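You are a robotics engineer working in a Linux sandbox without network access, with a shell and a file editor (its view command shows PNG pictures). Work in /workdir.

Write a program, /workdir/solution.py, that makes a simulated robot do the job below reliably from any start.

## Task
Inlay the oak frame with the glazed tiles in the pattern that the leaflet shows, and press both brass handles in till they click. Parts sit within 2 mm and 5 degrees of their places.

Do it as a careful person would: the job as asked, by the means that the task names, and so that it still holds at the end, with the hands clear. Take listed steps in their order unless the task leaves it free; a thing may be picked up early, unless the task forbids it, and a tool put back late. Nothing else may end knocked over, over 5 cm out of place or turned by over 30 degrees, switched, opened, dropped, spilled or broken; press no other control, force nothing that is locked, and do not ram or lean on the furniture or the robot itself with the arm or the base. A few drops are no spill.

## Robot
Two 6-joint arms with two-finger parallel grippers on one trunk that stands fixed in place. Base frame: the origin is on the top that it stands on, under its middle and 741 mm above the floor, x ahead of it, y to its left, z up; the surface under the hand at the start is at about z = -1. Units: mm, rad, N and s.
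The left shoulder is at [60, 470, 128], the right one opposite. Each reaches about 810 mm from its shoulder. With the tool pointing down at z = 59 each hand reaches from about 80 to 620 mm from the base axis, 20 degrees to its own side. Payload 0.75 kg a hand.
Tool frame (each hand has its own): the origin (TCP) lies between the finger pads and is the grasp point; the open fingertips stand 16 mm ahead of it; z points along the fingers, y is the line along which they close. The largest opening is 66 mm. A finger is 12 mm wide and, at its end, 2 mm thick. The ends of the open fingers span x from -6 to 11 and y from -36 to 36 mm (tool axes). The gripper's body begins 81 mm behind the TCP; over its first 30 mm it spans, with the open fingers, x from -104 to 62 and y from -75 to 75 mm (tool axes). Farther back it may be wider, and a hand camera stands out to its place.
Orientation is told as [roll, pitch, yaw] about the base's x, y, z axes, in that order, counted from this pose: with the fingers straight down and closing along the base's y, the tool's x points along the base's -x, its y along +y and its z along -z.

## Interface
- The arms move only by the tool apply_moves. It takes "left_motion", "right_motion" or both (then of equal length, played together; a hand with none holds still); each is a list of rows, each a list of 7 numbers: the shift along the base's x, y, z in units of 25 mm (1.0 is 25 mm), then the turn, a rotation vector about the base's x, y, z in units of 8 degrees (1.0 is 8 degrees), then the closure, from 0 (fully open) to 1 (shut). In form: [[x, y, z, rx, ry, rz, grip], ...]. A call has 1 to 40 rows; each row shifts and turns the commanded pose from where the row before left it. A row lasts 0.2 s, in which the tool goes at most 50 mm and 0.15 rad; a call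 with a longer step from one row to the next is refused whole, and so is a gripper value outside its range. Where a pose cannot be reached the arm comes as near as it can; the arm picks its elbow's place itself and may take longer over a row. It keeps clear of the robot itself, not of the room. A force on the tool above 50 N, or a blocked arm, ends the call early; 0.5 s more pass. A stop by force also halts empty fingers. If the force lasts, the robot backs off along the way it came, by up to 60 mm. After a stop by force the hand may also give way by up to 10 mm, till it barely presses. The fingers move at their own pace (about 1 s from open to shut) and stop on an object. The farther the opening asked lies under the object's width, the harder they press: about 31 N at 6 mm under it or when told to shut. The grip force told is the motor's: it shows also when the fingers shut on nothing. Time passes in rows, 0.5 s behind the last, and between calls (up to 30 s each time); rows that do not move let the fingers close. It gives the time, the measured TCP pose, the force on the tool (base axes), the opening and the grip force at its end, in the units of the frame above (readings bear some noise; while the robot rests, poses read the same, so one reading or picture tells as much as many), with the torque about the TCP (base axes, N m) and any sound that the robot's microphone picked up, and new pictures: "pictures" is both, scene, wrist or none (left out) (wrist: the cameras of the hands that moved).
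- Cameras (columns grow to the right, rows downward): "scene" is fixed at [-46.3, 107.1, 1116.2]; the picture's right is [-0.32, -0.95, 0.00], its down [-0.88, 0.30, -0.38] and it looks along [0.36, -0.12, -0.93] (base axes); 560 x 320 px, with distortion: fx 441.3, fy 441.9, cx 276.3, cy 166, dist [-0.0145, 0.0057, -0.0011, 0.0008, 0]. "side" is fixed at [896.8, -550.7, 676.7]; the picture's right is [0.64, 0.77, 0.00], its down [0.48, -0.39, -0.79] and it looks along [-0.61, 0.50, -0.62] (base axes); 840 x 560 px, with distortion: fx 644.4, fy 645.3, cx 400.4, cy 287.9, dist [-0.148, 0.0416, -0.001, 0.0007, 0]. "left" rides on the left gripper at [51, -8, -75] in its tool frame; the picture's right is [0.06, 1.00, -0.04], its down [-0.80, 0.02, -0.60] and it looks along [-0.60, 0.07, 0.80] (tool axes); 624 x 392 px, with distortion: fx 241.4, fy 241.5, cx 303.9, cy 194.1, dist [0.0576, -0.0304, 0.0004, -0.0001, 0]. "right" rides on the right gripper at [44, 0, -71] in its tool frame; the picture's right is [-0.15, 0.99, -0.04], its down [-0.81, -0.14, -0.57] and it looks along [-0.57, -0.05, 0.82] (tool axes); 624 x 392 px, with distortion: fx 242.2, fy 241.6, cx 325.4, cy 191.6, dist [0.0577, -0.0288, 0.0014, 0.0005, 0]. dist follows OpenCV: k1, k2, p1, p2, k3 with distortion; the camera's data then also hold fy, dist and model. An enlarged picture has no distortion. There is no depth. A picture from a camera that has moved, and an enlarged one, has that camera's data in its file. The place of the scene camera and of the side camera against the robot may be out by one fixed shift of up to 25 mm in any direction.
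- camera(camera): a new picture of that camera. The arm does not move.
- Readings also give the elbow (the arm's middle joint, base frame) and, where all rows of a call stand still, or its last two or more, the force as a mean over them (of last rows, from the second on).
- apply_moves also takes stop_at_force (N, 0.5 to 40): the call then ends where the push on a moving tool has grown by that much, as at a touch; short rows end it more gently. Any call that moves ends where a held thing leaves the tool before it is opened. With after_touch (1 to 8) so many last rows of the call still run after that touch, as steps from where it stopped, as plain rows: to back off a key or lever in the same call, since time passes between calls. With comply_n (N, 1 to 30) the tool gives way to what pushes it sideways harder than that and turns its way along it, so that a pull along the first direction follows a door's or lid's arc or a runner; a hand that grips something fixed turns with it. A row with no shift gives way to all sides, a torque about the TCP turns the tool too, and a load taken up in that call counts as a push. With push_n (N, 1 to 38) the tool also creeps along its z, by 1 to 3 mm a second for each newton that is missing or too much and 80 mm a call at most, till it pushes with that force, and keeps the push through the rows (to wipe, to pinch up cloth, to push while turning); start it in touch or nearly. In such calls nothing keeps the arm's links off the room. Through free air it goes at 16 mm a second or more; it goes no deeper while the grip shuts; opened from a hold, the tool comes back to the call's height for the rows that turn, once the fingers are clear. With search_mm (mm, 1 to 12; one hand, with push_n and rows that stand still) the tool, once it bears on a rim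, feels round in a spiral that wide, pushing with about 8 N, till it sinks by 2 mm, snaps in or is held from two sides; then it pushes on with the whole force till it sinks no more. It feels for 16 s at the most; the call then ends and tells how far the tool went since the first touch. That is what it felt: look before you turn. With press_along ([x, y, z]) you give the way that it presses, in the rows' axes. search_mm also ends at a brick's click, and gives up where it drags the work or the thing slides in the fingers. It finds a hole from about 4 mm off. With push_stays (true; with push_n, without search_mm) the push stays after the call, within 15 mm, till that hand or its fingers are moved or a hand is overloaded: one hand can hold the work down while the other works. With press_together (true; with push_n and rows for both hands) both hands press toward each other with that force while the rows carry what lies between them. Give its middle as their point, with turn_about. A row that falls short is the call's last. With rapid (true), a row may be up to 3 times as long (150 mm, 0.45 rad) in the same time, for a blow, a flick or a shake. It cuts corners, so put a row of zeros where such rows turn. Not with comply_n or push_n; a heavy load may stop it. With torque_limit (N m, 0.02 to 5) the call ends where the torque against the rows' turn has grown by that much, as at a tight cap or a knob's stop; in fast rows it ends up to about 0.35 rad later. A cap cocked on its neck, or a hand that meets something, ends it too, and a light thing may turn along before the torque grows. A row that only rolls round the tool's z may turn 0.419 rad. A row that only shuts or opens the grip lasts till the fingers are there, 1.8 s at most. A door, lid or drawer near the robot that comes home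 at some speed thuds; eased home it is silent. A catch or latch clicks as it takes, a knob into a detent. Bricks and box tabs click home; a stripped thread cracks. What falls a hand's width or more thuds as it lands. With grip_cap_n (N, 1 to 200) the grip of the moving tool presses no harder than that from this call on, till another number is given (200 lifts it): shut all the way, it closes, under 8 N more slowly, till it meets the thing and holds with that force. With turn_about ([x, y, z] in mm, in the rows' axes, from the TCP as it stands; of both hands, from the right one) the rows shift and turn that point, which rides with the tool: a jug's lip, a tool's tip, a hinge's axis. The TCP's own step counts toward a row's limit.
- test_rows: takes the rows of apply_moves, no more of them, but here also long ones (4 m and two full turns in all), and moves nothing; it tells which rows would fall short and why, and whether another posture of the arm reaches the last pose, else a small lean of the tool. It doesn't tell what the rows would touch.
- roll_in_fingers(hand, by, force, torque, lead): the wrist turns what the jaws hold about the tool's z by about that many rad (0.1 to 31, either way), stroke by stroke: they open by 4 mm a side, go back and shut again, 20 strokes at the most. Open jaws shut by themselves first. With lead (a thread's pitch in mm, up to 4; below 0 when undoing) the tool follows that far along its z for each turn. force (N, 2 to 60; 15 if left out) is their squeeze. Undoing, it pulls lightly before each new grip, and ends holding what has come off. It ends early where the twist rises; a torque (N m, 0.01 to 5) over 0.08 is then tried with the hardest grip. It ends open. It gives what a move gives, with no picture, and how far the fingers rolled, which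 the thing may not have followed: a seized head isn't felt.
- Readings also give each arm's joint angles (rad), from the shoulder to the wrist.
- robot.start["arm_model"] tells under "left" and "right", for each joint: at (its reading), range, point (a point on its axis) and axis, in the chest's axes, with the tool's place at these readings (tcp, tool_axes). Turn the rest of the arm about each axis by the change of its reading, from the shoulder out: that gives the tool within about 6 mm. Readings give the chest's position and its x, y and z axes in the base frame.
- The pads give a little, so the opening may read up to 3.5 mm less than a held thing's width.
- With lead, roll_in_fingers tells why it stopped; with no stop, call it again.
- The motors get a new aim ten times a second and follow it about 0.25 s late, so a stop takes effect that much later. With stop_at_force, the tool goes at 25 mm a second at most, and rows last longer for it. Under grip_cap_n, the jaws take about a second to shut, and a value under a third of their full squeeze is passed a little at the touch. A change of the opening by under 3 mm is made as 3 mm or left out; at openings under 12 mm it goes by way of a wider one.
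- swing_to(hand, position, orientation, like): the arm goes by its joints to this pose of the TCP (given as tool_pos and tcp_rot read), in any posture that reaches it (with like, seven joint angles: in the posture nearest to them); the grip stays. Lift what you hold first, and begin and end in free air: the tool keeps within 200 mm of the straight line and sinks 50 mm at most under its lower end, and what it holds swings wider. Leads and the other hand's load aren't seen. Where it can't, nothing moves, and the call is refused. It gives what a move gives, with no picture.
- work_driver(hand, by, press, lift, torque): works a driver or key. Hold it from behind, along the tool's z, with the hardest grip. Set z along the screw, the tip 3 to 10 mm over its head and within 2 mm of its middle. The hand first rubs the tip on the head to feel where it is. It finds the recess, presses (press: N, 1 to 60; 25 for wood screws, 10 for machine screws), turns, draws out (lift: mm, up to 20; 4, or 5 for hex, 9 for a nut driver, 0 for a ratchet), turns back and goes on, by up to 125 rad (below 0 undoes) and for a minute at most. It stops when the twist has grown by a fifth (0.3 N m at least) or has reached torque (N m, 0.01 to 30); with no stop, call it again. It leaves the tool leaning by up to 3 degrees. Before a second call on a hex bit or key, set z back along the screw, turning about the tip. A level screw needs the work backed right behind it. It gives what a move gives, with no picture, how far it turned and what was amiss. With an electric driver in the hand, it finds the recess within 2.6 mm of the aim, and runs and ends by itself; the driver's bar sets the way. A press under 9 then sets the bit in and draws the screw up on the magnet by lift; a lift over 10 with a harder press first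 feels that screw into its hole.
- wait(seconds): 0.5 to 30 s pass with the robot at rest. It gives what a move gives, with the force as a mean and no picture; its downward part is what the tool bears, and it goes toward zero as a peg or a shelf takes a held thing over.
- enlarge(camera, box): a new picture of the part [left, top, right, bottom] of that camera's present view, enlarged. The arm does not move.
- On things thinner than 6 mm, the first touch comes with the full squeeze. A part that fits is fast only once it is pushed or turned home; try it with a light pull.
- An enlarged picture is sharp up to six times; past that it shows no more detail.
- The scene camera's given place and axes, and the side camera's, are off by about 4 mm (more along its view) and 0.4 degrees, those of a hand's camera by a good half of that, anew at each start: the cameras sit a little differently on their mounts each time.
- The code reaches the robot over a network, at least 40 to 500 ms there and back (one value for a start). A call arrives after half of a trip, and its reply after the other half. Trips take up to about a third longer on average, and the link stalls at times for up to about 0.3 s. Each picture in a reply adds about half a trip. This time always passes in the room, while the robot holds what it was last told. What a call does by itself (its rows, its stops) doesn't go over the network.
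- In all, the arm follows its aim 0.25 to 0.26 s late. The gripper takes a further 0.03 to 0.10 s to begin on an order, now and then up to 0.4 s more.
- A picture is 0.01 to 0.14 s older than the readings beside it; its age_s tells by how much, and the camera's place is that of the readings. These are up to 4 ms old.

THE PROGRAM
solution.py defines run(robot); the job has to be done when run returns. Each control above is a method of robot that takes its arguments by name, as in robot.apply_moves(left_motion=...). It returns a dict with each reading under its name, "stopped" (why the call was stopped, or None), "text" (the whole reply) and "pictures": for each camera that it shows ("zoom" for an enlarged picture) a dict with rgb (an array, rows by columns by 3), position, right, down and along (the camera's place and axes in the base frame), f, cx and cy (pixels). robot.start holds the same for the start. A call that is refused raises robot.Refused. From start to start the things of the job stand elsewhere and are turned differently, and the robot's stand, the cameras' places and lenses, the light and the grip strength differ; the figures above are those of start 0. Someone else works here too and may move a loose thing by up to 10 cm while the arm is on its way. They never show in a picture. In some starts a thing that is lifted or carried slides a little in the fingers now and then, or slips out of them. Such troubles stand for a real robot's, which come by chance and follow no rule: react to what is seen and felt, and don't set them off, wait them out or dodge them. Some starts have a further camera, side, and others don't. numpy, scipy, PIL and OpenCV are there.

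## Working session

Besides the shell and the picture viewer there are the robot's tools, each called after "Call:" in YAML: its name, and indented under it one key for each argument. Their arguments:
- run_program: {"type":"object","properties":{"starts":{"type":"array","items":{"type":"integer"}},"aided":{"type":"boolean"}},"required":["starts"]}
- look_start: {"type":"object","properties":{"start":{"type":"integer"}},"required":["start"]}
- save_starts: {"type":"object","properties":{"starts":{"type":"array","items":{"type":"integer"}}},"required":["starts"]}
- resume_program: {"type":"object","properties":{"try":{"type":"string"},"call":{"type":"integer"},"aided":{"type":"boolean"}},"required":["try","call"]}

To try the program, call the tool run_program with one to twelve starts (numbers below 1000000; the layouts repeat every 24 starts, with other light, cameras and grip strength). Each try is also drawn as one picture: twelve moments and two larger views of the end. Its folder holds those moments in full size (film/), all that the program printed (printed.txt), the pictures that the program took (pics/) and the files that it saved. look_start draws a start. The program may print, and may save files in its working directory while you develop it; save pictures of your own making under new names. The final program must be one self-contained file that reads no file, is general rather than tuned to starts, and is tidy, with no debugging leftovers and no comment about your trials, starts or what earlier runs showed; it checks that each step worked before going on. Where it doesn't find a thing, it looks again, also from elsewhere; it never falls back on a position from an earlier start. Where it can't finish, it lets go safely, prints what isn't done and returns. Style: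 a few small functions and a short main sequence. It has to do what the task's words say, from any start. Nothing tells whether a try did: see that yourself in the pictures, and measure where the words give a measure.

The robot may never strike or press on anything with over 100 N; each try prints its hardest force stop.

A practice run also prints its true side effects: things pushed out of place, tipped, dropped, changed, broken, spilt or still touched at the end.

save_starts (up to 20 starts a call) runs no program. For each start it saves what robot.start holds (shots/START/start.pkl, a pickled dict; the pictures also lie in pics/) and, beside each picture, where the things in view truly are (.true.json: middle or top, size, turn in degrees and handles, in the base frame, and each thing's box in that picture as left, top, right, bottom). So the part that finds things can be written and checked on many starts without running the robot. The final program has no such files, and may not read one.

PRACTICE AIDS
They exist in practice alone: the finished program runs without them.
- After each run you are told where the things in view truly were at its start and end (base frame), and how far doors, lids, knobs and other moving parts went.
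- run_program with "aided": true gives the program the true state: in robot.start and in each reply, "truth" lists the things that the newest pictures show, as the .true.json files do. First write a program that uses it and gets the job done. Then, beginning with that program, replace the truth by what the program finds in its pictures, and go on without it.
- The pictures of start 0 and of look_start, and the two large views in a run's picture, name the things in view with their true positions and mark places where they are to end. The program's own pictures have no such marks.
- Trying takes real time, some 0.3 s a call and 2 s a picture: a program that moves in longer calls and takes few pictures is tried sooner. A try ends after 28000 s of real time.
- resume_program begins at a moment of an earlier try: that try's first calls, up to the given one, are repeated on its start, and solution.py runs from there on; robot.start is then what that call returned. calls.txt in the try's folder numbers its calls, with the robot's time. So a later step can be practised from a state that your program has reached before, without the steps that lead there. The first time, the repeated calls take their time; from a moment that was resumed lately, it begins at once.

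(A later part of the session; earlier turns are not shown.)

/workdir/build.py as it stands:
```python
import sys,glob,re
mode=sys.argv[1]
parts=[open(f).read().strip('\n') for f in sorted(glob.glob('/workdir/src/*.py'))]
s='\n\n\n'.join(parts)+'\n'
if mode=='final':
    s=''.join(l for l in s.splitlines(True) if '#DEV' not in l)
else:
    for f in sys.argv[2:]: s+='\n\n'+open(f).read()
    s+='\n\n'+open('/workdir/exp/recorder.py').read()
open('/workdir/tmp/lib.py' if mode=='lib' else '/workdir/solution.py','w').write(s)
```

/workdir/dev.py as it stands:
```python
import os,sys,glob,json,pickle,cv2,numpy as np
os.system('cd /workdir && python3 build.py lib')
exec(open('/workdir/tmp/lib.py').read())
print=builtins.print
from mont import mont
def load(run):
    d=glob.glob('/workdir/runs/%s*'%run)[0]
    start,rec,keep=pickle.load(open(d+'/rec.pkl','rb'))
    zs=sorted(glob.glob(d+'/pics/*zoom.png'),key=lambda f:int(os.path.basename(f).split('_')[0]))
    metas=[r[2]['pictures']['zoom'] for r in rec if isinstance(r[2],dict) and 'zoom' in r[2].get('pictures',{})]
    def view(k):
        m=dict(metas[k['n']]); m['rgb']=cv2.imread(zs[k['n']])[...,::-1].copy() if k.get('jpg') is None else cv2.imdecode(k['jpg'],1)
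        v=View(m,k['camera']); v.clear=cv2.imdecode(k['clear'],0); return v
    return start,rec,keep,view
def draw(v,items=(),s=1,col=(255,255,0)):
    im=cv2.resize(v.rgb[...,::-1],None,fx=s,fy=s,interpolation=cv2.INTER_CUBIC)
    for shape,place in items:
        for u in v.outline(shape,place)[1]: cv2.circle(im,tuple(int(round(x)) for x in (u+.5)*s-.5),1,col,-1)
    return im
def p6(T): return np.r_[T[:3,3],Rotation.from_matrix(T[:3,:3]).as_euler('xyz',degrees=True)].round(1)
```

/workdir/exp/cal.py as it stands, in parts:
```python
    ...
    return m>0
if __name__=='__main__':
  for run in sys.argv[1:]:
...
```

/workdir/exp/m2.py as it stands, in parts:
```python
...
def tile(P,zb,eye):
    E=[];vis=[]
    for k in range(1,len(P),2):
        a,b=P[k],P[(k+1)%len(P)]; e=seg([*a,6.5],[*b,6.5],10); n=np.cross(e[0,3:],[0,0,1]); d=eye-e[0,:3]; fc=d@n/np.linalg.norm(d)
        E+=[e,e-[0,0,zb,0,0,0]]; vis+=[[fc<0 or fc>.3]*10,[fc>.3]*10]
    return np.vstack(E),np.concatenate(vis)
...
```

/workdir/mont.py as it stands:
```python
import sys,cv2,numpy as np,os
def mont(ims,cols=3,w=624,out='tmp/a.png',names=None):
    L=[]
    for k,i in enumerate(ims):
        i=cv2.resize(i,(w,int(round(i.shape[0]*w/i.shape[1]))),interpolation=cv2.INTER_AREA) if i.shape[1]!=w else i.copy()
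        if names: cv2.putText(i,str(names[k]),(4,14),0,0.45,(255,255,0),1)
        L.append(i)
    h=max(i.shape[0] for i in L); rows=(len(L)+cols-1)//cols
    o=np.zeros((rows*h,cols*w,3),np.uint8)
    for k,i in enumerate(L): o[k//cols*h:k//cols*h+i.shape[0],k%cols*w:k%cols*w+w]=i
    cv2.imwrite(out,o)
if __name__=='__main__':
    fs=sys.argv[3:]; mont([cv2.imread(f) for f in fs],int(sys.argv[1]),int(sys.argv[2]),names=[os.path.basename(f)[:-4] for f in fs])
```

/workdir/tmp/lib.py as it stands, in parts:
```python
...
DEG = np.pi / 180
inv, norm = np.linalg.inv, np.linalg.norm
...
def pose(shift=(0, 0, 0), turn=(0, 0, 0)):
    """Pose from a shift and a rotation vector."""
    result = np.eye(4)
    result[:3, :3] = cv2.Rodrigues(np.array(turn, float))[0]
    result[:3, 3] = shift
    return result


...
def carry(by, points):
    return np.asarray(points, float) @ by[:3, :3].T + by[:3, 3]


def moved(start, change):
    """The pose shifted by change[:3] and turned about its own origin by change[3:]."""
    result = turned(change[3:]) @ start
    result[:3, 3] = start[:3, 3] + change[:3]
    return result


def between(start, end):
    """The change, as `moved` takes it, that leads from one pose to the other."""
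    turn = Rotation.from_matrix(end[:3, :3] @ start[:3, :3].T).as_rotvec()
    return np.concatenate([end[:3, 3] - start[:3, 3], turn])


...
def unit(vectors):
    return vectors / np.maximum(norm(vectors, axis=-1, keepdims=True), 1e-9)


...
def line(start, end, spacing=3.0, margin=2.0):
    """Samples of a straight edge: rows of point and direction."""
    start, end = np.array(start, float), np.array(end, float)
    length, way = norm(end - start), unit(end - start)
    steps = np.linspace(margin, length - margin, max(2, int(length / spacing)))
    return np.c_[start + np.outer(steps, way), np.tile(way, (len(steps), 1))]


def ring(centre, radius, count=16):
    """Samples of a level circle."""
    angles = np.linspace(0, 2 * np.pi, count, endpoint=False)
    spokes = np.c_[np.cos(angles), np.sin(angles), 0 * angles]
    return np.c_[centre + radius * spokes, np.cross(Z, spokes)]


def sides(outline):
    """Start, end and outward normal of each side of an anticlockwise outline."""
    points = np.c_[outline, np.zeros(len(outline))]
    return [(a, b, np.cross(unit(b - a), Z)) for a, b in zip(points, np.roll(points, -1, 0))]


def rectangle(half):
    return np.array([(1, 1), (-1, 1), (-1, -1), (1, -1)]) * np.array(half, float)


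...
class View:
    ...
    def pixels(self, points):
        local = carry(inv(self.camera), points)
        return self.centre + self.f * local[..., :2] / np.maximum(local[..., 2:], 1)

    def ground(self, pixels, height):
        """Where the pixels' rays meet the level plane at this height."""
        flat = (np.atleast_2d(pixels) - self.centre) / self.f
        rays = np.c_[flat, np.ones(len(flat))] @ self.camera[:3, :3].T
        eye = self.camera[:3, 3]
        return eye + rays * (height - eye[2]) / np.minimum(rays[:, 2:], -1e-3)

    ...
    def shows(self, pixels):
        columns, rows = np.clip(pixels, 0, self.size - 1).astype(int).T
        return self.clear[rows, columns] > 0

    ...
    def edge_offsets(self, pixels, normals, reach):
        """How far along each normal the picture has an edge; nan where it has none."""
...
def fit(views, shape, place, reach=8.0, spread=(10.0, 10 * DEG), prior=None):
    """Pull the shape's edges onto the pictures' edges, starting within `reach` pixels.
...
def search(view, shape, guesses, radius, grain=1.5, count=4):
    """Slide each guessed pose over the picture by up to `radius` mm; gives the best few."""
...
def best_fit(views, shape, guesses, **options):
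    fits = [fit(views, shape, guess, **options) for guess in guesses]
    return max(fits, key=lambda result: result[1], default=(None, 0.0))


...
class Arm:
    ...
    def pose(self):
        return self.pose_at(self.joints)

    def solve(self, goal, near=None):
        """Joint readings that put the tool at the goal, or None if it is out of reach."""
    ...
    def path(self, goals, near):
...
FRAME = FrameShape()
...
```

View /workdir/tmp/a.png

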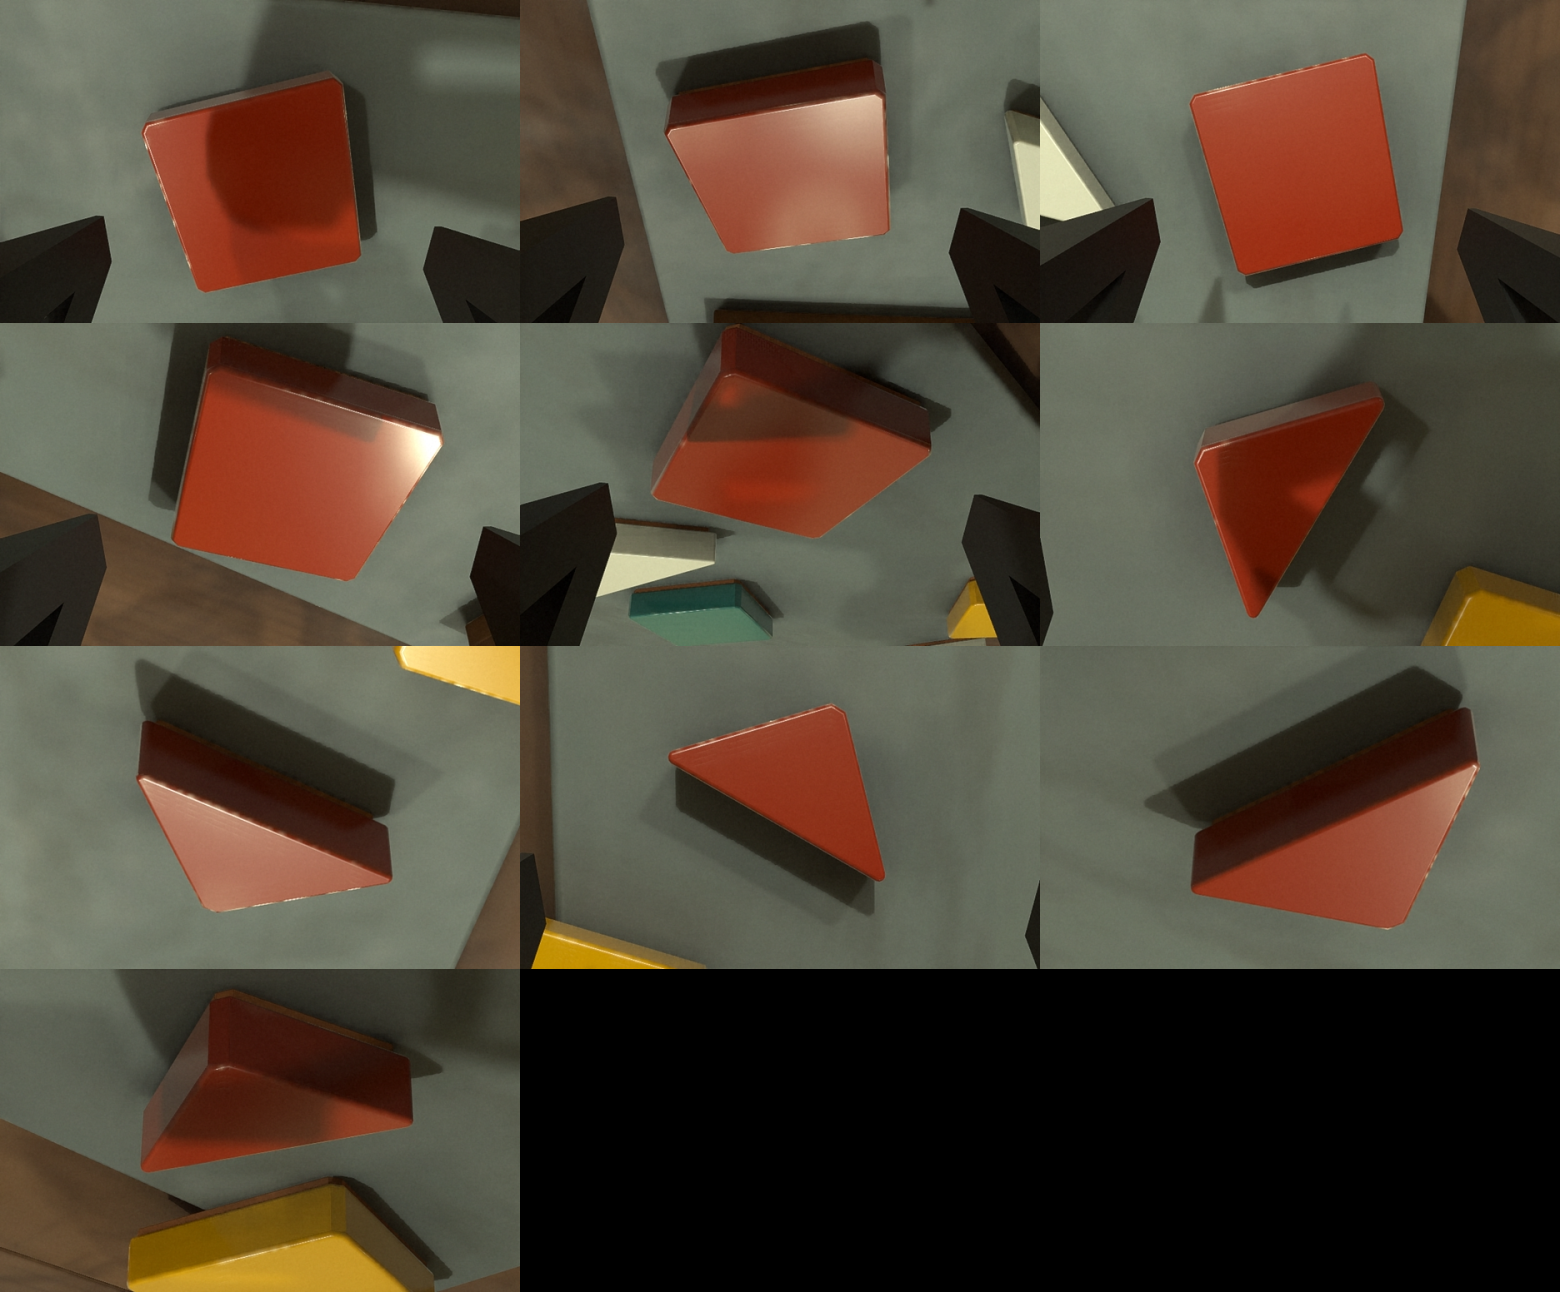

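View /workdir/start0/pics/000_side.png

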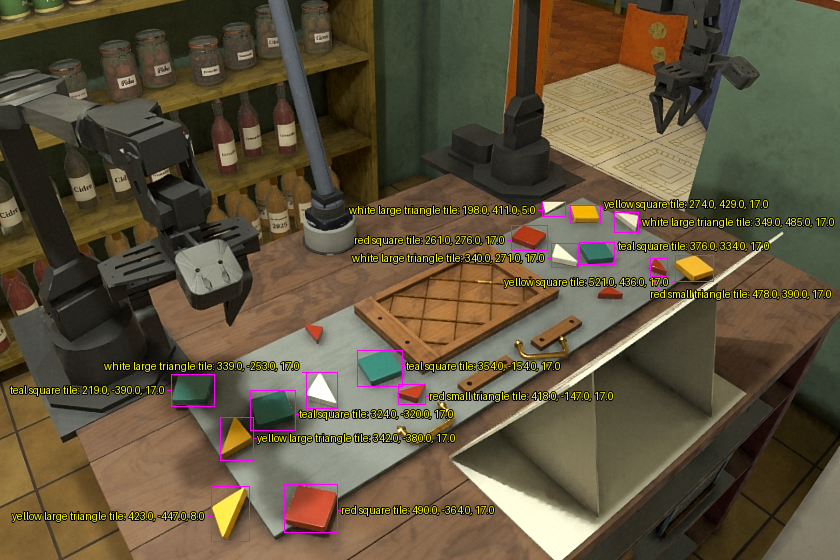

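```bash
cd /workdir && python3 -c "
from dev import *
s,rec,K,view=load('011')
fr=K[0]['frame']
ks=[k for k in K if k['tag'] in('rib',)]
ims=[]
for k in ks:
    v=view(k); p,sh=fit([v],FRAME,fr,10); print(between(fr,p)*[1,1,1,57,57,57],sh)
    ims.append(draw(v,[(FRAME,p)]))
mont(ims,3,520)
ks=[k for k in K if k['tag'] in('handle',)]
mont([draw(view(k)) for k in ks]+[draw(view(k)) for k in K if k['tag']=='tip'][:4],3,520,'tmp/b.png')
"
```

```text
[ 0.67  1.27  0.49 -0.12 -0.07 -0.09] 0.7142857142857143
[ 2.15  1.11 -2.56  3.12 -4.13  0.35] 0.9444444444444444
[ 0.45  0.96 -2.84  1.8  -0.29  0.01] 0.9466666666666667
[ 0.19  0.85  0.09 -0.34  1.01  0.16] 0.9705882352941176
[ 0.51  0.92  1.01 -0.09 -0.52 -0.02] 0.9090909090909091
[ 0.1   0.86  0.65 -0.12 -0.   -0.17] 0.8465909090909091
[ 0.05  0.26 -0.12  0.53 -0.01  0.01] 0.9727891156462585
```

View /workdir/tmp/a.png

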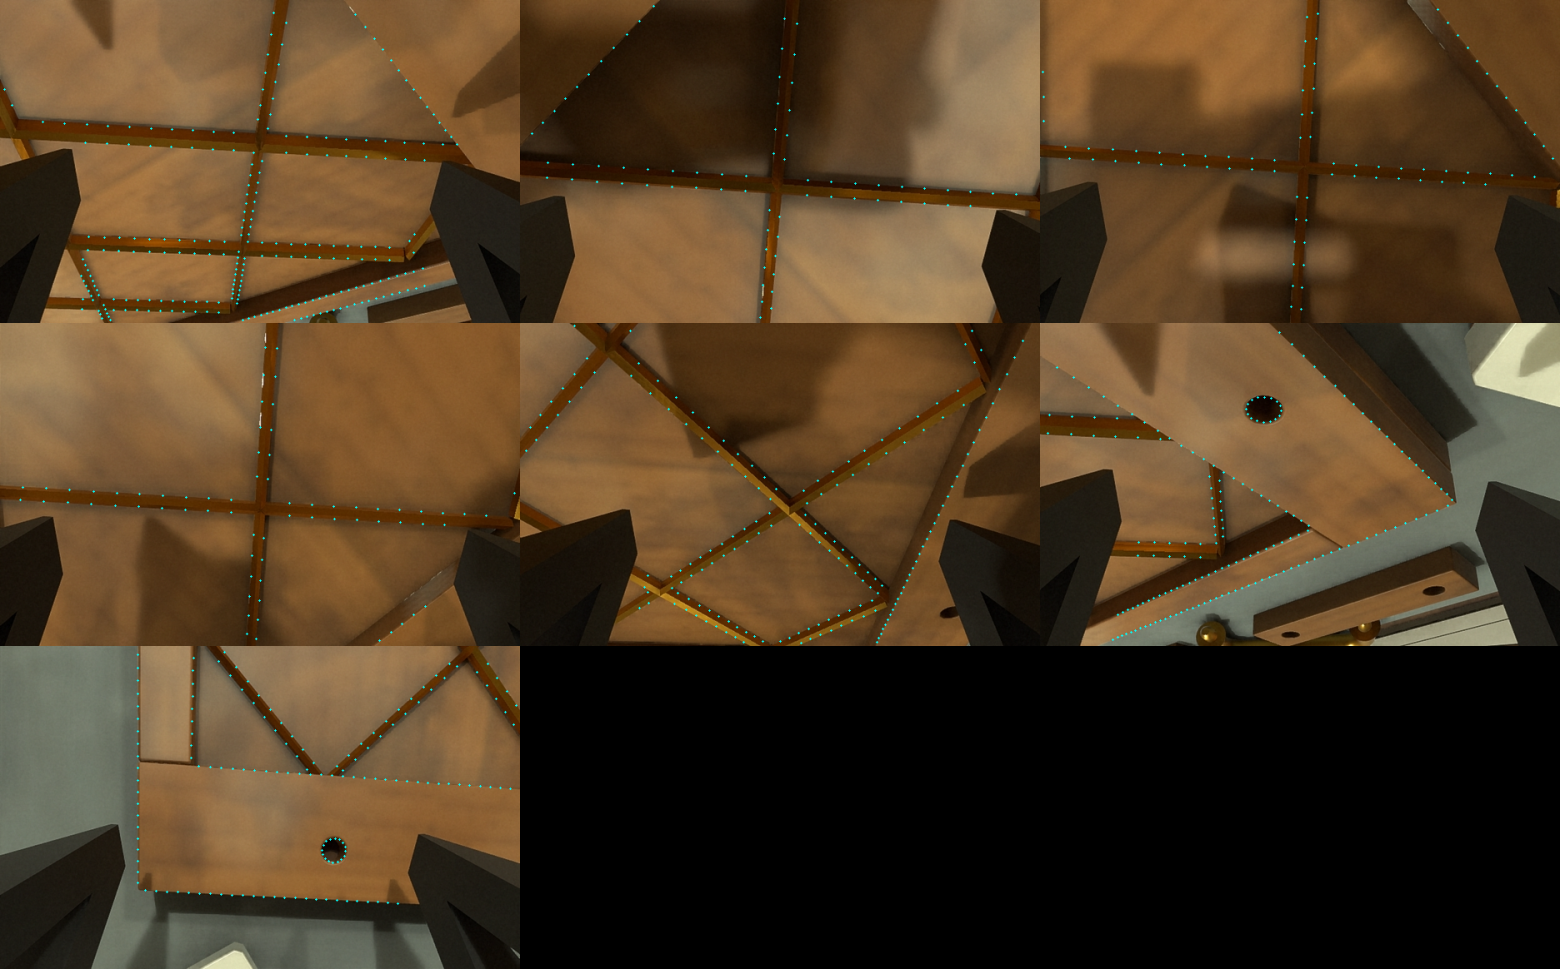

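View /workdir/tmp/b.png

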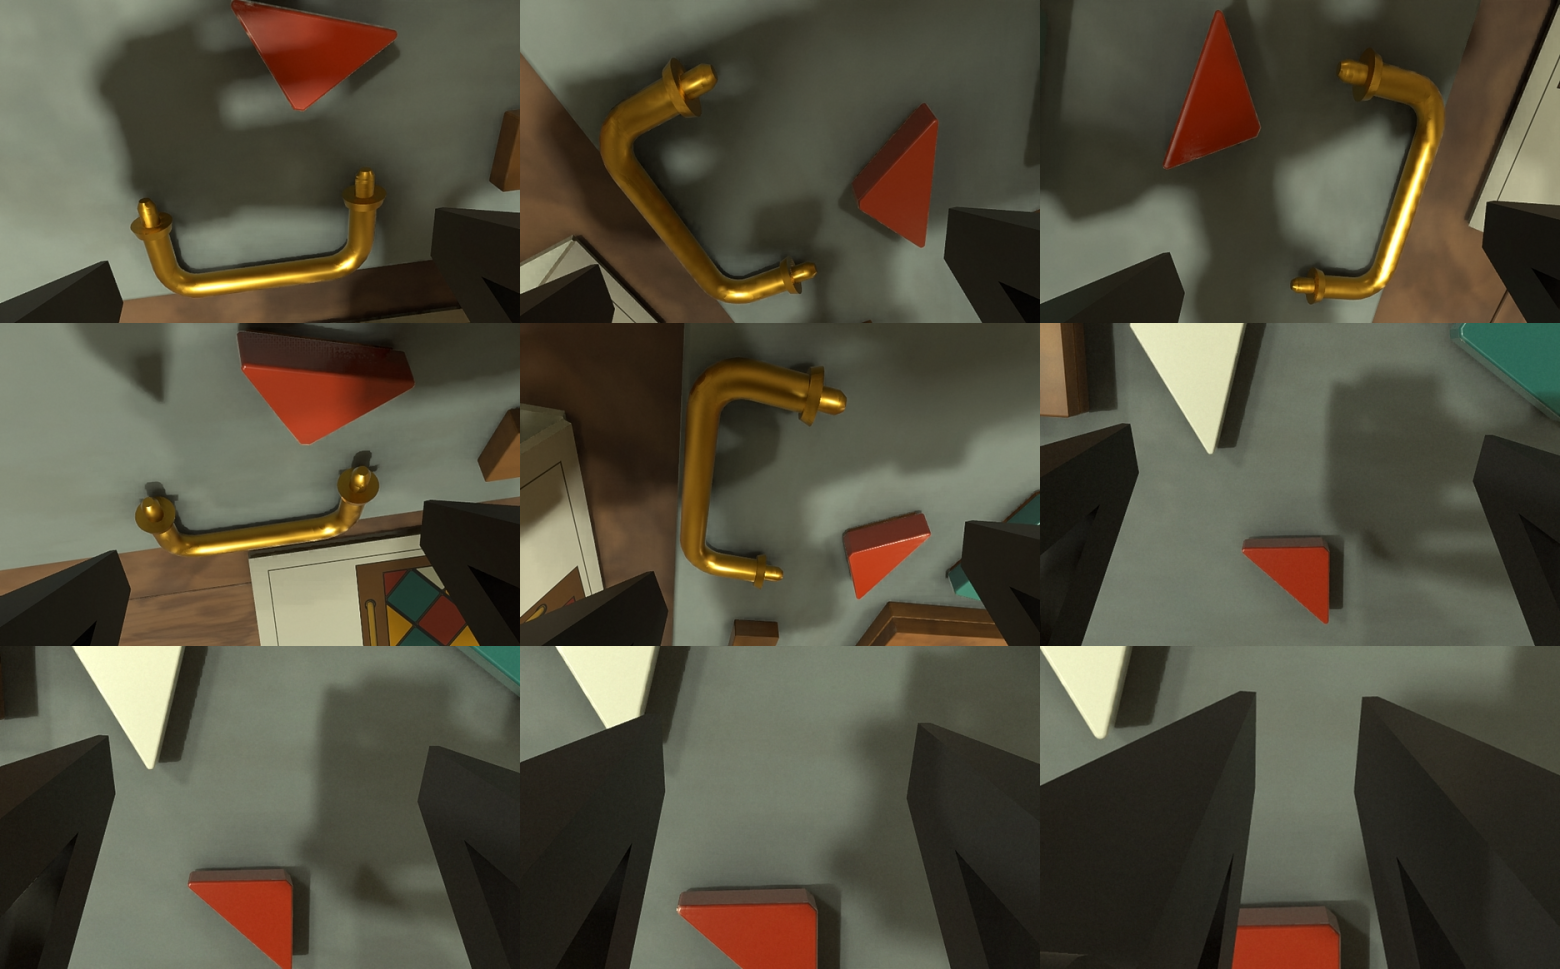

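```bash
cd /workdir && cat > exp/fitgeo.py <<'E'
from dev import *
def pfit(views,mk,q0,place,reaches,pv=(1.5,1.0*DEG),qs=None):
    # shared pose + per-view offsets + shape params. mk(q).all(eye)->(edges,visible)
    n=len(views); x=np.r_[q0,np.zeros(6*(n+1))]; m=len(q0); S=np.repeat([1,DEG],3)
    def P(x,i): return moved(moved(place,x[m:m+6]*S),x[m+6+6*i:m+12+6*i]*S)
    def E(x,i):
        p=P(x,i); e,vis=mk(x[:m],carry(inv(p),views[i].camera[:3,3])); return carry(p,e[:,:3]),e[:,3:]@p[:3,:3].T,vis
    W=np.r_[np.full(m,1/5.) if qs is None else 1/np.array(qs),np.full(6,1e-3),np.tile(np.repeat([1/pv[0],DEG/pv[1]],3),n)]*3
    x0=x.copy()
    for r in reaches:
        obs=[]
        for i,v in enumerate(views):
            p,t,vis=E(x,i); u=v.pixels(p); nn=unit(v.pixels(p+.1*t)-u)[:,::-1]*(1,-1); d=v.edge_offsets(u,nn,r); ok=vis&v.shows(u)&np.isfinite(d)
            obs.append((ok,(u+d[:,None]*nn)[ok],nn[ok]))
        res=lambda x:np.concatenate([((v.pixels(E(x,i)[0][ok])-u)*nn).sum(1) for i,(v,(ok,u,nn)) in enumerate(zip(views,obs))])
        e=res(x); J=np.array([(res(x+d)-e)/1e-4 for d in np.eye(len(x))*1e-4]).T; dx=0*x
        for it in range(15):
            w=1/(1+((e+J@dx)/max(.5,r/5,r*.7**it))**2)
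            dx=-np.linalg.solve((J.T*w)@J+np.diag(W*W),(J.T*w)@e+W*W*(x-x0))
        x=x+dx
    print('n',len(e),'med',np.median(abs(e+J@dx)).round(3),'q',x[:m].round(2)); print(p6(moved(place,x[m:m+6]*S))); print(x[m+6:].reshape(-1,6))
    ims=[]
    for i,v in enumerate(views):
        p,t,vis=E(x,i); u=v.pixels(p[vis]); im=cv2.resize(v.rgb[...,::-1],None,fx=2,fy=2,interpolation=cv2.INTER_CUBIC)
        for a in u: cv2.circle(im,tuple(int(round(c)) for c in (a+.5)*2-.5),1,(255,255,0),-1)
        c=(u.min(0)+u.max(0)).astype(int); c=np.clip(c,(380,300),(im.shape[1]-380,im.shape[0]-300)); ims.append(im[c[1]-300:c[1]+300,c[0]-380:c[0]+380])
    return x[:m],ims
def handle(q,eye):
    r,H,R,rc,tc,rp,L,L2,rt=q
    E=[];V=[]
    def tube(C,T,rad):
        s=unit(np.cross(T,eye-C))
        for g in(-1,1): E.append(np.c_[C+g*np.reshape(rad,(-1,1))*s,T]); V.append(np.ones(len(C),bool))
    tube(np.linspace((-35+R,0,H),(35-R,0,H),20),np.tile(X,(20,1)),r)
    for s in(-1,1):
        a=np.linspace(.1,1.47,6); tube(np.c_[s*(35-R+R*np.sin(a)),0*a,H-R+R*np.cos(a)],np.c_[s*np.cos(a),0*a,-np.sin(a)],r)
        tube(np.linspace((s*35,0,tc+5),(s*35,0,H-R),6),np.tile(Z,(6,1)),r)
        tube(np.linspace((s*35,0,-2),(s*35,0,-L2),5),np.tile(Z,(5,1)),rp)
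        for z,rad,face in((0,rc,-1),(tc,rc,1),(-L,rt,-1)):
            e=ring(np.array((s*35,0,z)),rad,24); out=e[:,:3]-(s*35,0,z); E.append(e); V.append((((eye-e[:,:3])*out).sum(1)>0)|(face*(eye[2]-z)>0))
    return np.vstack(E),np.concatenate(V)
if __name__=='__main__':
    s,rec,K,view=load('011')
    vs=[view(k) for k in K if k['tag']=='handle']
    v=vs[0]; a,b=v.ground(np.array([(151,224),(364,198)])*1.2,18); print(a,b,norm(a-b))
    xx=unit(b-a); zz=np.cross(xx,Z); zz*=np.sign(zz[0]); T=np.eye(4); T[:3,:3]=np.c_[xx,np.cross(zz,xx),zz]; T[:3,3]=(a+b)/2
    q,ims=pfit(vs,handle,[4.5,30,10,7,2.5,3,9,5,1.8],T,[14,10,8,6,4,3,3,2,2],qs=[2,5,5,2,1,1,2,.01,1])
    mont(ims,3,530)
E
PYTHONPATH=. python3 exp/fitgeo.py
```

```text
Traceback (most recent call last):
  File "/workdir/exp/fitgeo.py", line 1, in <module>
    from dev import *
  File "/workdir/dev.py", line 1, in <module>
    import os,sys,glob,json,pickle,cv2,numpy as np
ModuleNotFoundError: No module named 'cv2'
```

View /workdir/tmp/a.png

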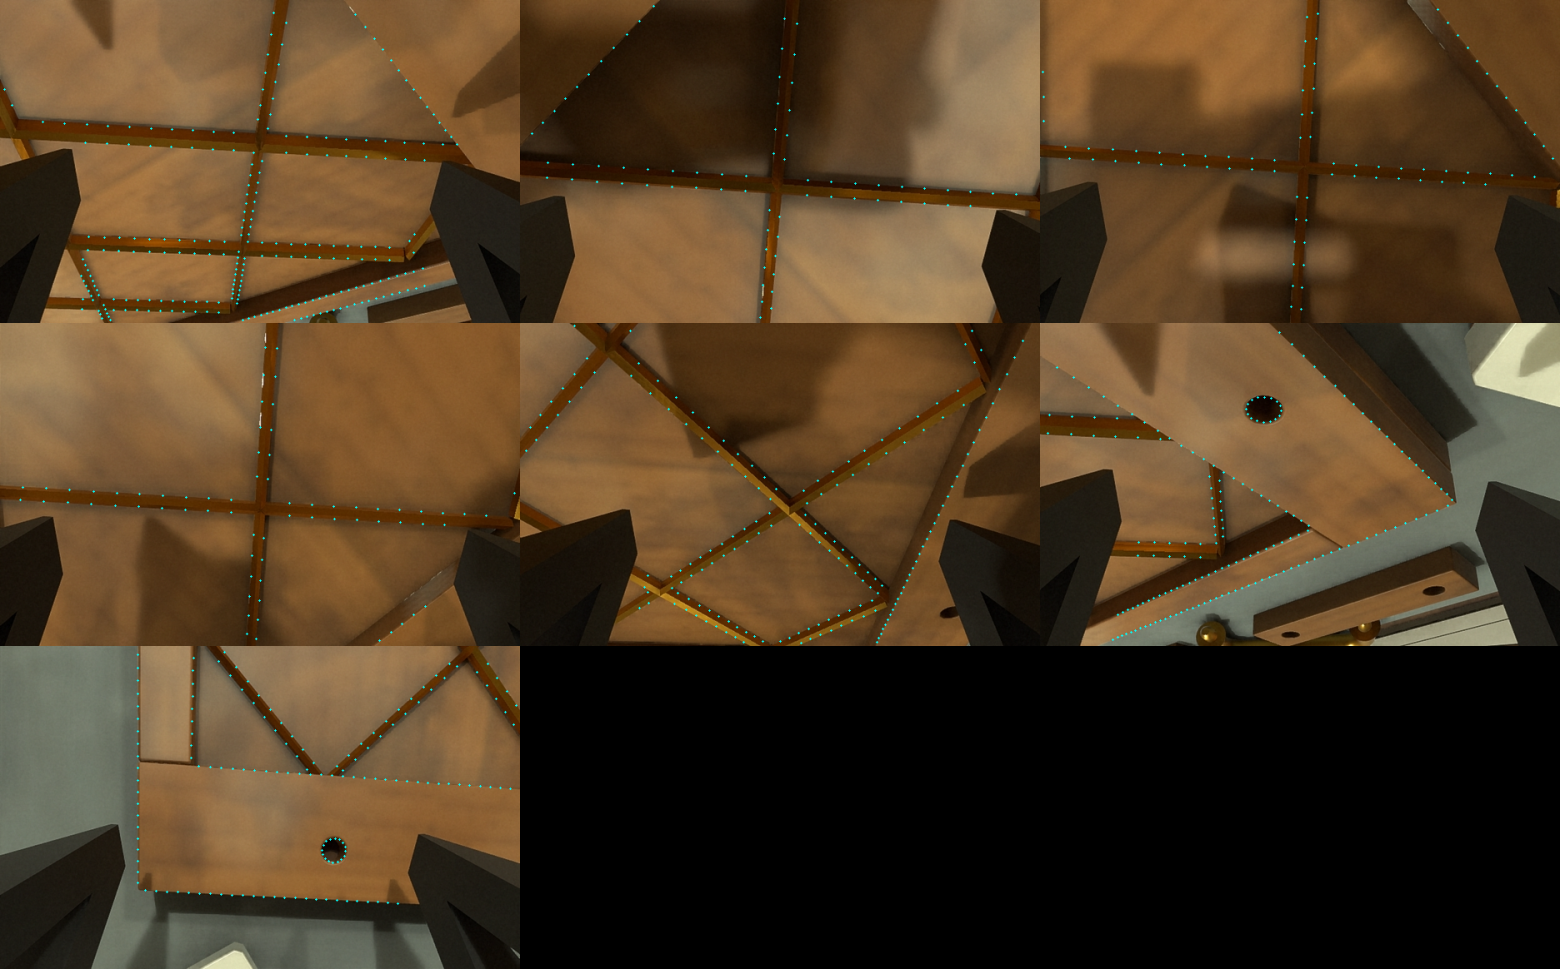

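```bash
cd /workdir && sed -i '1s|.*|import sys; sys.path.insert(0,"/workdir")\nfrom dev import *|' exp/fitgeo.py && python3 exp/fitgeo.py
```

```text
[ 468.3  -204.57   18.  ] [ 471.61 -133.85   18.  ] 70.79845033598238
n 866 med 0.417 q [ 4.04 31.36 15.07  6.94  2.59  2.82  8.    5.    1.69]
[ 468.5 -169.    18.9   92.8    0.4   87.8]
[[ 0.22 -0.13  0.04 -0.02 -0.    0.29]
 [-0.21  0.78  0.24  0.17 -0.23 -1.15]
 [ 0.96 -0.85  0.22  0.07  0.42  0.34]
 [-0.14  0.08 -0.14  0.01 -0.31  0.09]
 [-0.84  0.12 -0.35 -0.22  0.12  0.44]]
```

View /workdir/tmp/a.png

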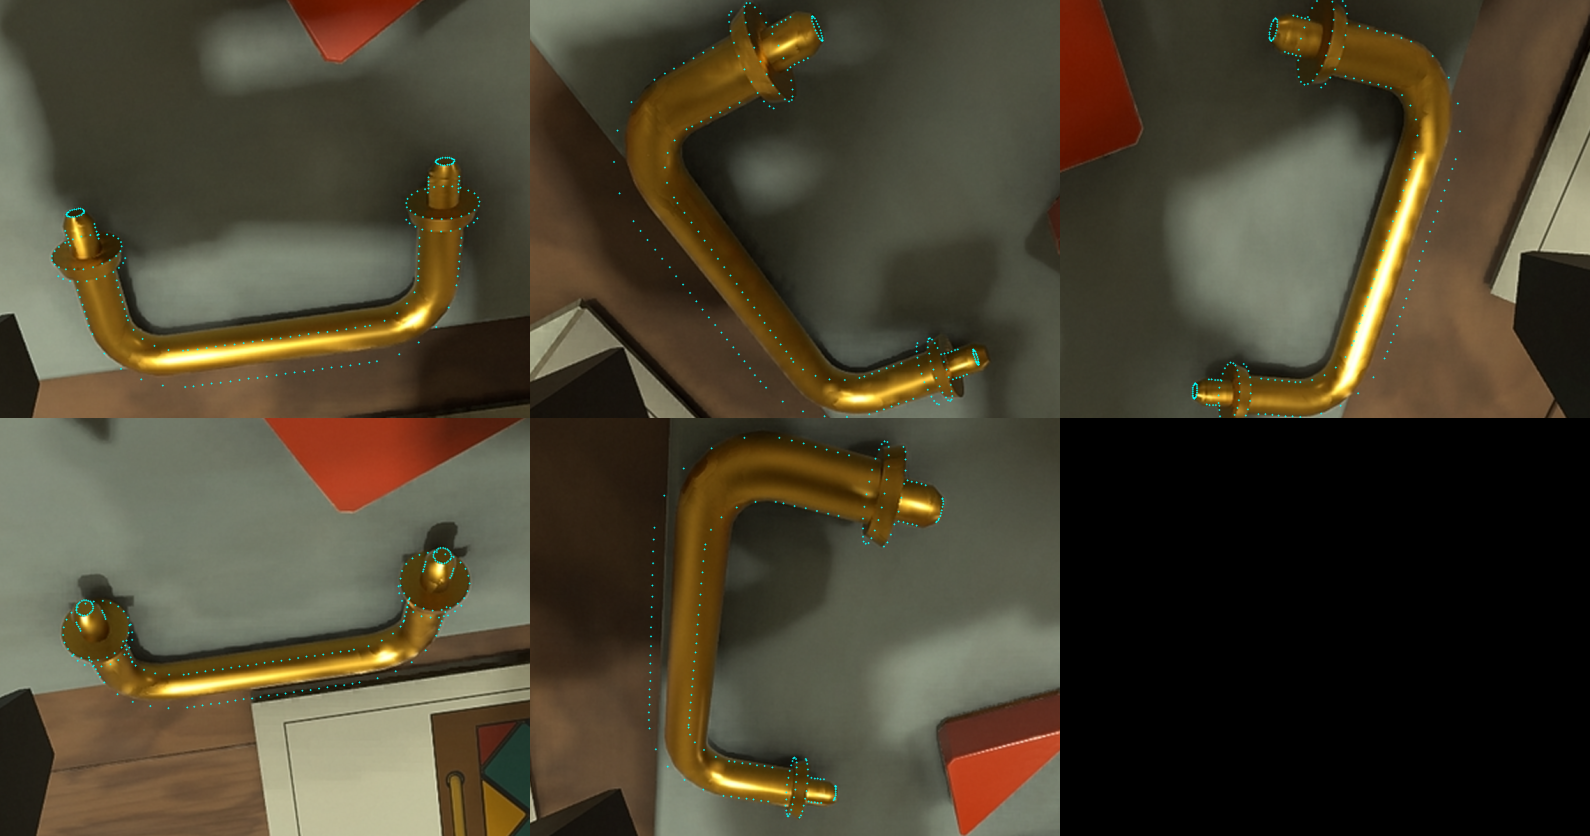

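```bash
cd /workdir && sed -i 's/\[4.5,30,10,7,2.5,3,9,5,1.8\],T,/[4.3,27,9,7,2.5,3,8.3,5,1.8],T@turned(5*DEG*X),/' exp/fitgeo.py && python3 exp/fitgeo.py && cat > exp/fittile.py <<'E'
import sys; sys.path.insert(0,"/workdir"); sys.path.insert(0,"/workdir/exp")
from fitgeo import *
def mk(kind):
    def f(q,eye):
        s,b,foot,bb=q
        P=rectangle((s/2,s/2)) if kind=='square' else np.array([(0,0),(s,0),(0,s)])-15.5
        E=[];V=[]
        for a,c,out in sides(P):
            front=(eye-a)@out>0
            for off,vis in(((13-b)*Z,not front),((13-bb)*Z-bb*out,front),(foot*Z,front)):
                l=line((0,0,0),(30,0,0),1.5); t=np.linspace(.15,.85,20)[:,None]; e=np.c_[a+(c-a)*t+off,np.tile(unit(c-a),(20,1))]; E.append(e); V.append(np.full(20,vis))
        return np.vstack(E),np.concatenate(V)
    return f
s,rec,K,view=load('011')
tr=json.load(open(glob.glob('shots/0/pics/*scene.true.json')[0])); tr=tr if isinstance(tr,list) else tr['things']
for t in tr:
    if 'red' in str(t): print(t)
ims=[]
for kind,q0,c in(('square',49.8,(261,276)),('small',32,(478,390))):
    vs=[view(k) for k in K if k['tag']==kind]
    class S:
        def edges(s,eye): e,v=mk(kind)([q0,.5,2.5,.4],eye); return e[v]
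    T,sh=best_fit(vs[:1],S(),search(vs[0],S(),[pose((*c,11),y*DEG*Z) for y in range(0,360,5)],10),spread=(5,5,1,.01,.01,.2)); print(p6(T),sh)
    q,im=pfit(vs,mk(kind),[q0,.5,2.5,.4],T,[14,10,8,6,4,3,3,2,2],pv=(.5,.2*DEG)); ims+=im[:3]
mont(ims,3,530,'tmp/b.png')
E
python3 exp/fittile.py
```

```text
[ 468.3  -204.57   18.  ] [ 471.61 -133.85   18.  ] 70.79845033598238
n 1052 med 0.346 q [ 4.33 28.06 11.23  6.81  2.53  2.81  7.99  5.    1.56]
[ 468.  -169.    18.7   96.1    0.1   88.3]
[[ 0.54 -0.22  0.12  0.08 -0.32 -0.06]
 [-1.07  0.98  0.06  0.04 -0.08  0.24]
 [ 1.33 -0.96  0.4   0.03 -0.39 -0.05]
 [-0.24  0.01 -0.27  0.04  1.   -0.07]
 [-0.55  0.19 -0.32 -0.19 -0.21 -0.06]]
{'name': 'red square tile', 'centre': [490.0, -364.0, 17.0], 'size': [50.0, 50.0, 13.0], 'yaw': -142.0, 'tilt': 0, 'foot_top_z': [11.0, 24.0], 'box': [357, 87, 380, 110]}
{'name': 'red square tile', 'centre': [261.0, 276.0, 17.0], 'size': [50.0, 50.0, 13.0], 'yaw': -76.0, 'tilt': 0, 'foot_top_z': [11.0, 24.0], 'box': [158, 230, 184, 257]}
{'name': 'red small triangle tile', 'centre': [418.0, -147.0, 17.0], 'size': [31.0, 31.0, 13.0], 'yaw': 117.0, 'tilt': 0, 'foot_top_z': [11.0, 24.0], 'box': [299, 134, 314, 143]}
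{'name': 'red small triangle tile', 'centre': [478.0, 390.0, 17.0], 'size': [31.0, 31.0, 13.0], 'yaw': 17.0, 'tilt': 0, 'foot_top_z': [11.0, 24.0], 'box': [107, 173, 118, 189]}
[261.5 275.7  11.4   0.1  -0.1  14.8] 0.78
n 509 med 0.232 q [50.    0.59  0.99 -0.36]
[261.7 275.1  11.1   0.3  -0.5  14.9]
[[ 0.07  0.69 -0.1  -0.02  0.02  0.01]
 [ 0.64 -0.45  0.47  0.04  0.03  0.  ]
 [-0.18  0.04  0.1  -0.   -0.   -0.01]
 [ 0.23 -0.42  0.03 -0.03 -0.01 -0.02]
 [-0.76  0.14 -0.5   0.01 -0.04  0.02]]
[478.6 392.1  11.6  -0.1  -0.3  17.7] 0.9625
n 341 med 0.303 q [31.41 -1.72  2.94 -0.12]
[478.8 391.8  10.8   0.1   0.1  17.9]
[[-0.02  0.01 -0.1   0.    0.   -0.01]
 [ 0.78 -0.12 -0.02 -0.01  0.01 -0.01]
 [-0.23 -0.36  0.15  0.01 -0.01  0.02]
 [-0.22  0.29  0.13 -0.02  0.   -0.01]
 [-0.31  0.18 -0.16  0.01 -0.01  0.01]]
```

View /workdir/tmp/a.png

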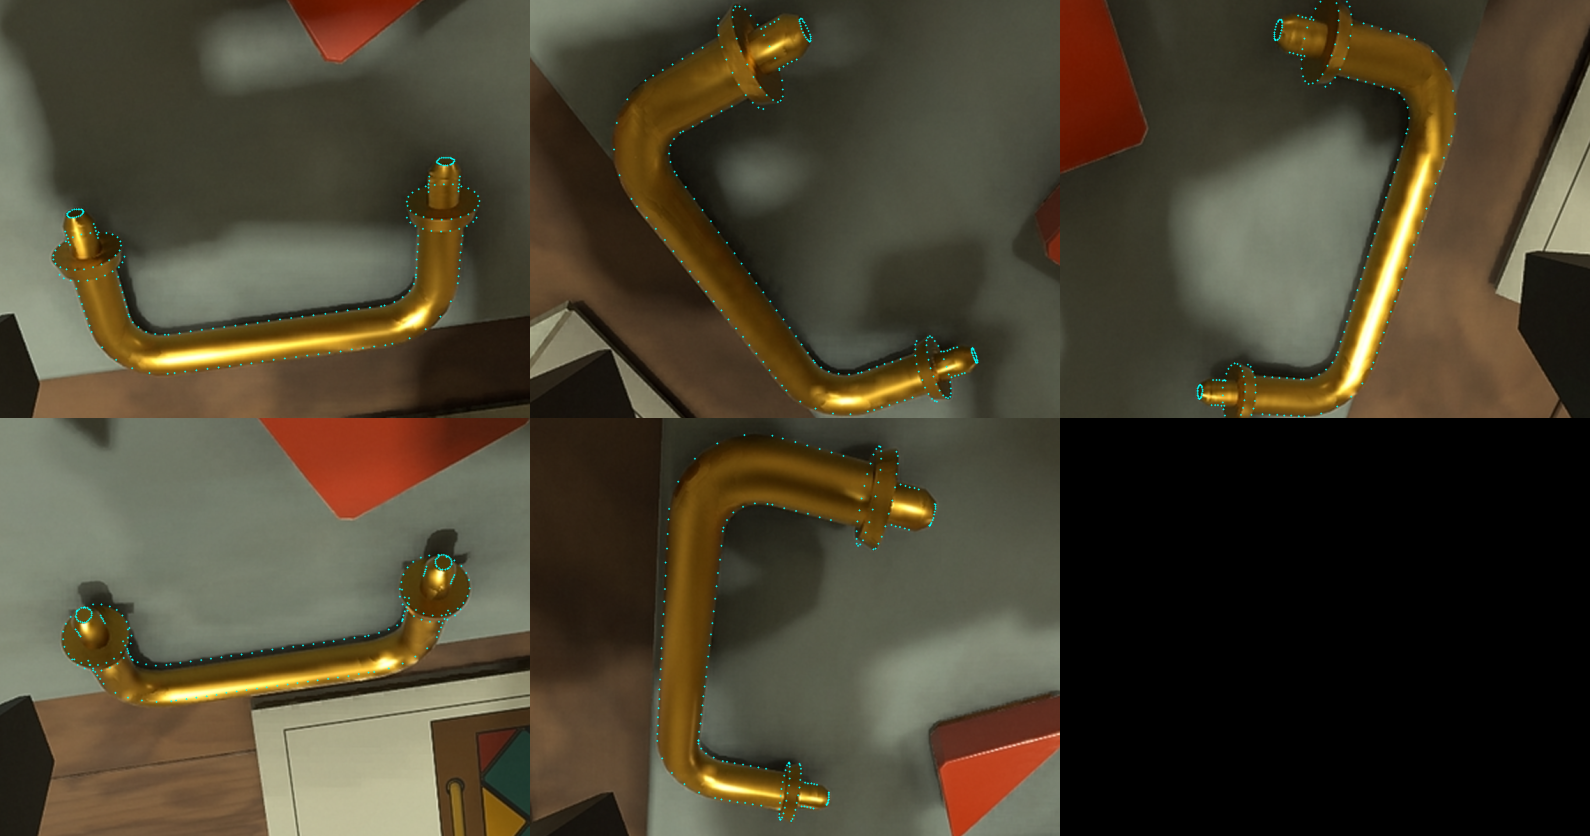

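View /workdir/tmp/b.png

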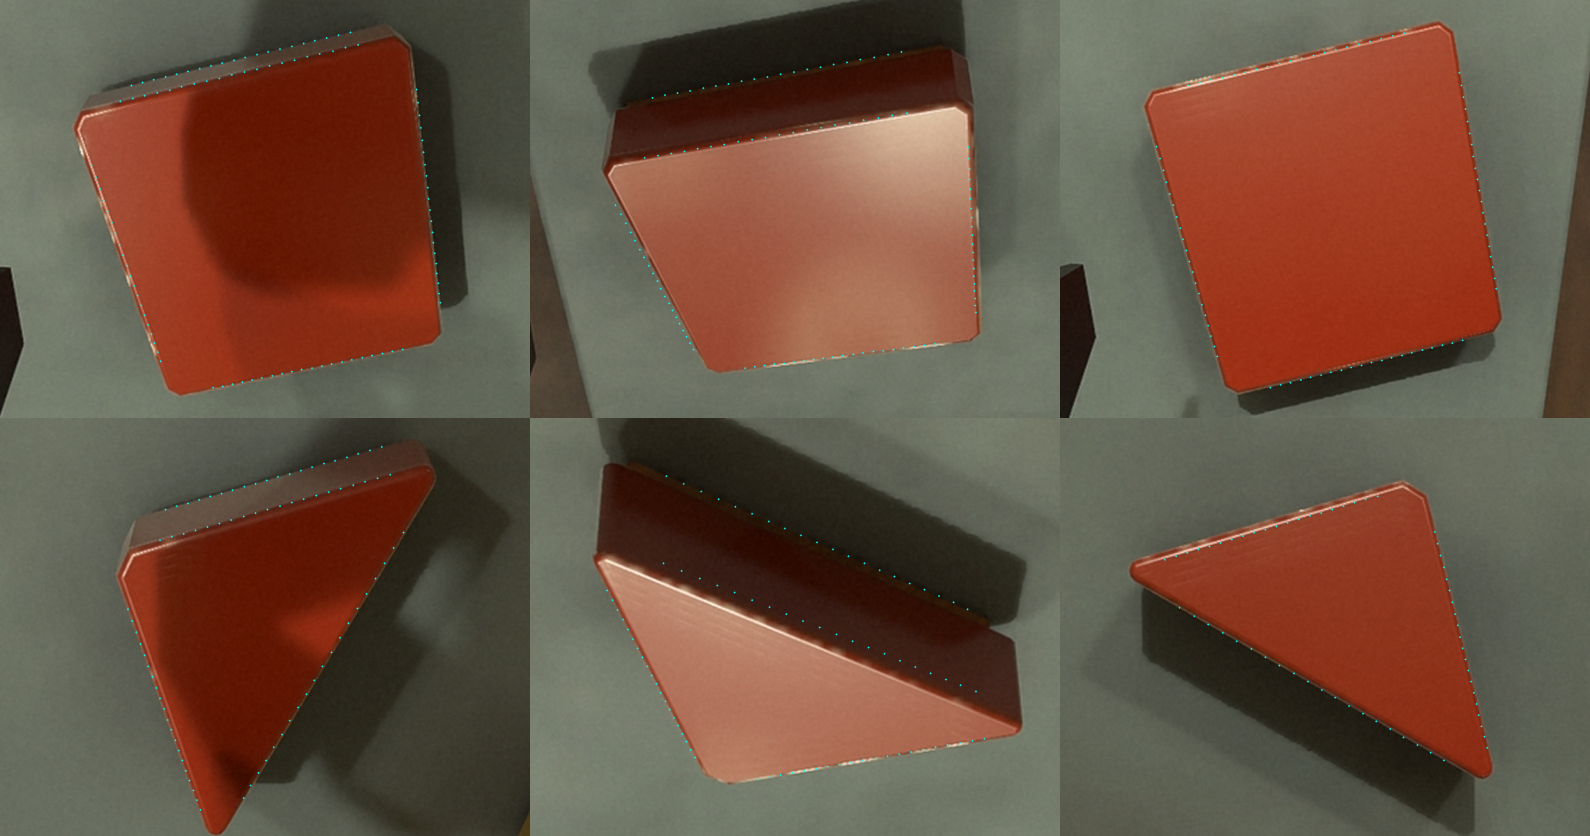

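```bash
cd /workdir && cat runs/011_start0/pics/001_left.json; echo; cat runs/011_start0/pics/206_zoom.json; echo;  cat runs/011_start0/pics/209_zoom.json; echo; cat runs/011_start0/pics/210_zoom.json; echo; python3 -c "
from dev import *
s,rec,K,view=load('011')
for r in rec[203:214]: print(r[0], r[1] if r[0]=='enlarge' else '', r[2]['text'][:400] if r[0]=='enlarge' else '')
"
```

```text
{"position": [345.6, 464.4, 324.4], "right": [-0.0554, 0.9975, 0.043], "down": [0.8092, 0.0197, 0.5873], "along": [0.585, 0.0673, -0.8082], "f": 241.4, "cx": 303.9, "cy": 194.1, "fy": 241.5, "dist": [0.0576, -0.0304, 0.0004, -0.0001, 0], "model": "radial", "age_s": 0.025}
{"position": [379.7, 161.3, 152.5], "right": [-0.9984, -0.0139, 0.0547], "down": [-0.0011, 0.9734, 0.2288], "along": [-0.0565, 0.2284, -0.972], "f": 529.5, "cx": 326.5, "cy": 342.5, "age_s": 0.033}
{"position": [390.4, 242.0, 194.4], "right": [-0.0335, 0.9949, 0.0955], "down": [0.9364, -0.0022, 0.351], "along": [0.3494, 0.1011, -0.9315], "f": 216.3, "cx": 294.2, "cy": 191.6, "age_s": 0.041}
{"position": [390.4, 242.0, 194.4], "right": [-0.0335, 0.9949, 0.0955], "down": [0.9364, -0.0022, 0.351], "along": [0.3494, 0.1011, -0.9315], "f": 625.8, "cx": 326.7, "cy": 272.1, "age_s": 0.014}
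enlarge {'camera': 'right', 'box': [185.0, 0.0, 473.0, 181.0]} 2.19 times; it has an f, cx and cy of its own
apply_moves  
apply_moves  
enlarge {'camera': 'right', 'box': [205.0, 8.0, 473.0, 177.0]} 2.34 times; it has an f, cx and cy of its own
apply_moves  
apply_moves  
apply_moves  
apply_moves  
apply_moves  
enlarge {'camera': 'right', 'box': [170.0, 0.0, 468.0, 187.0]} 2.12 times; it has an f, cx and cy of its own
apply_moves  
```

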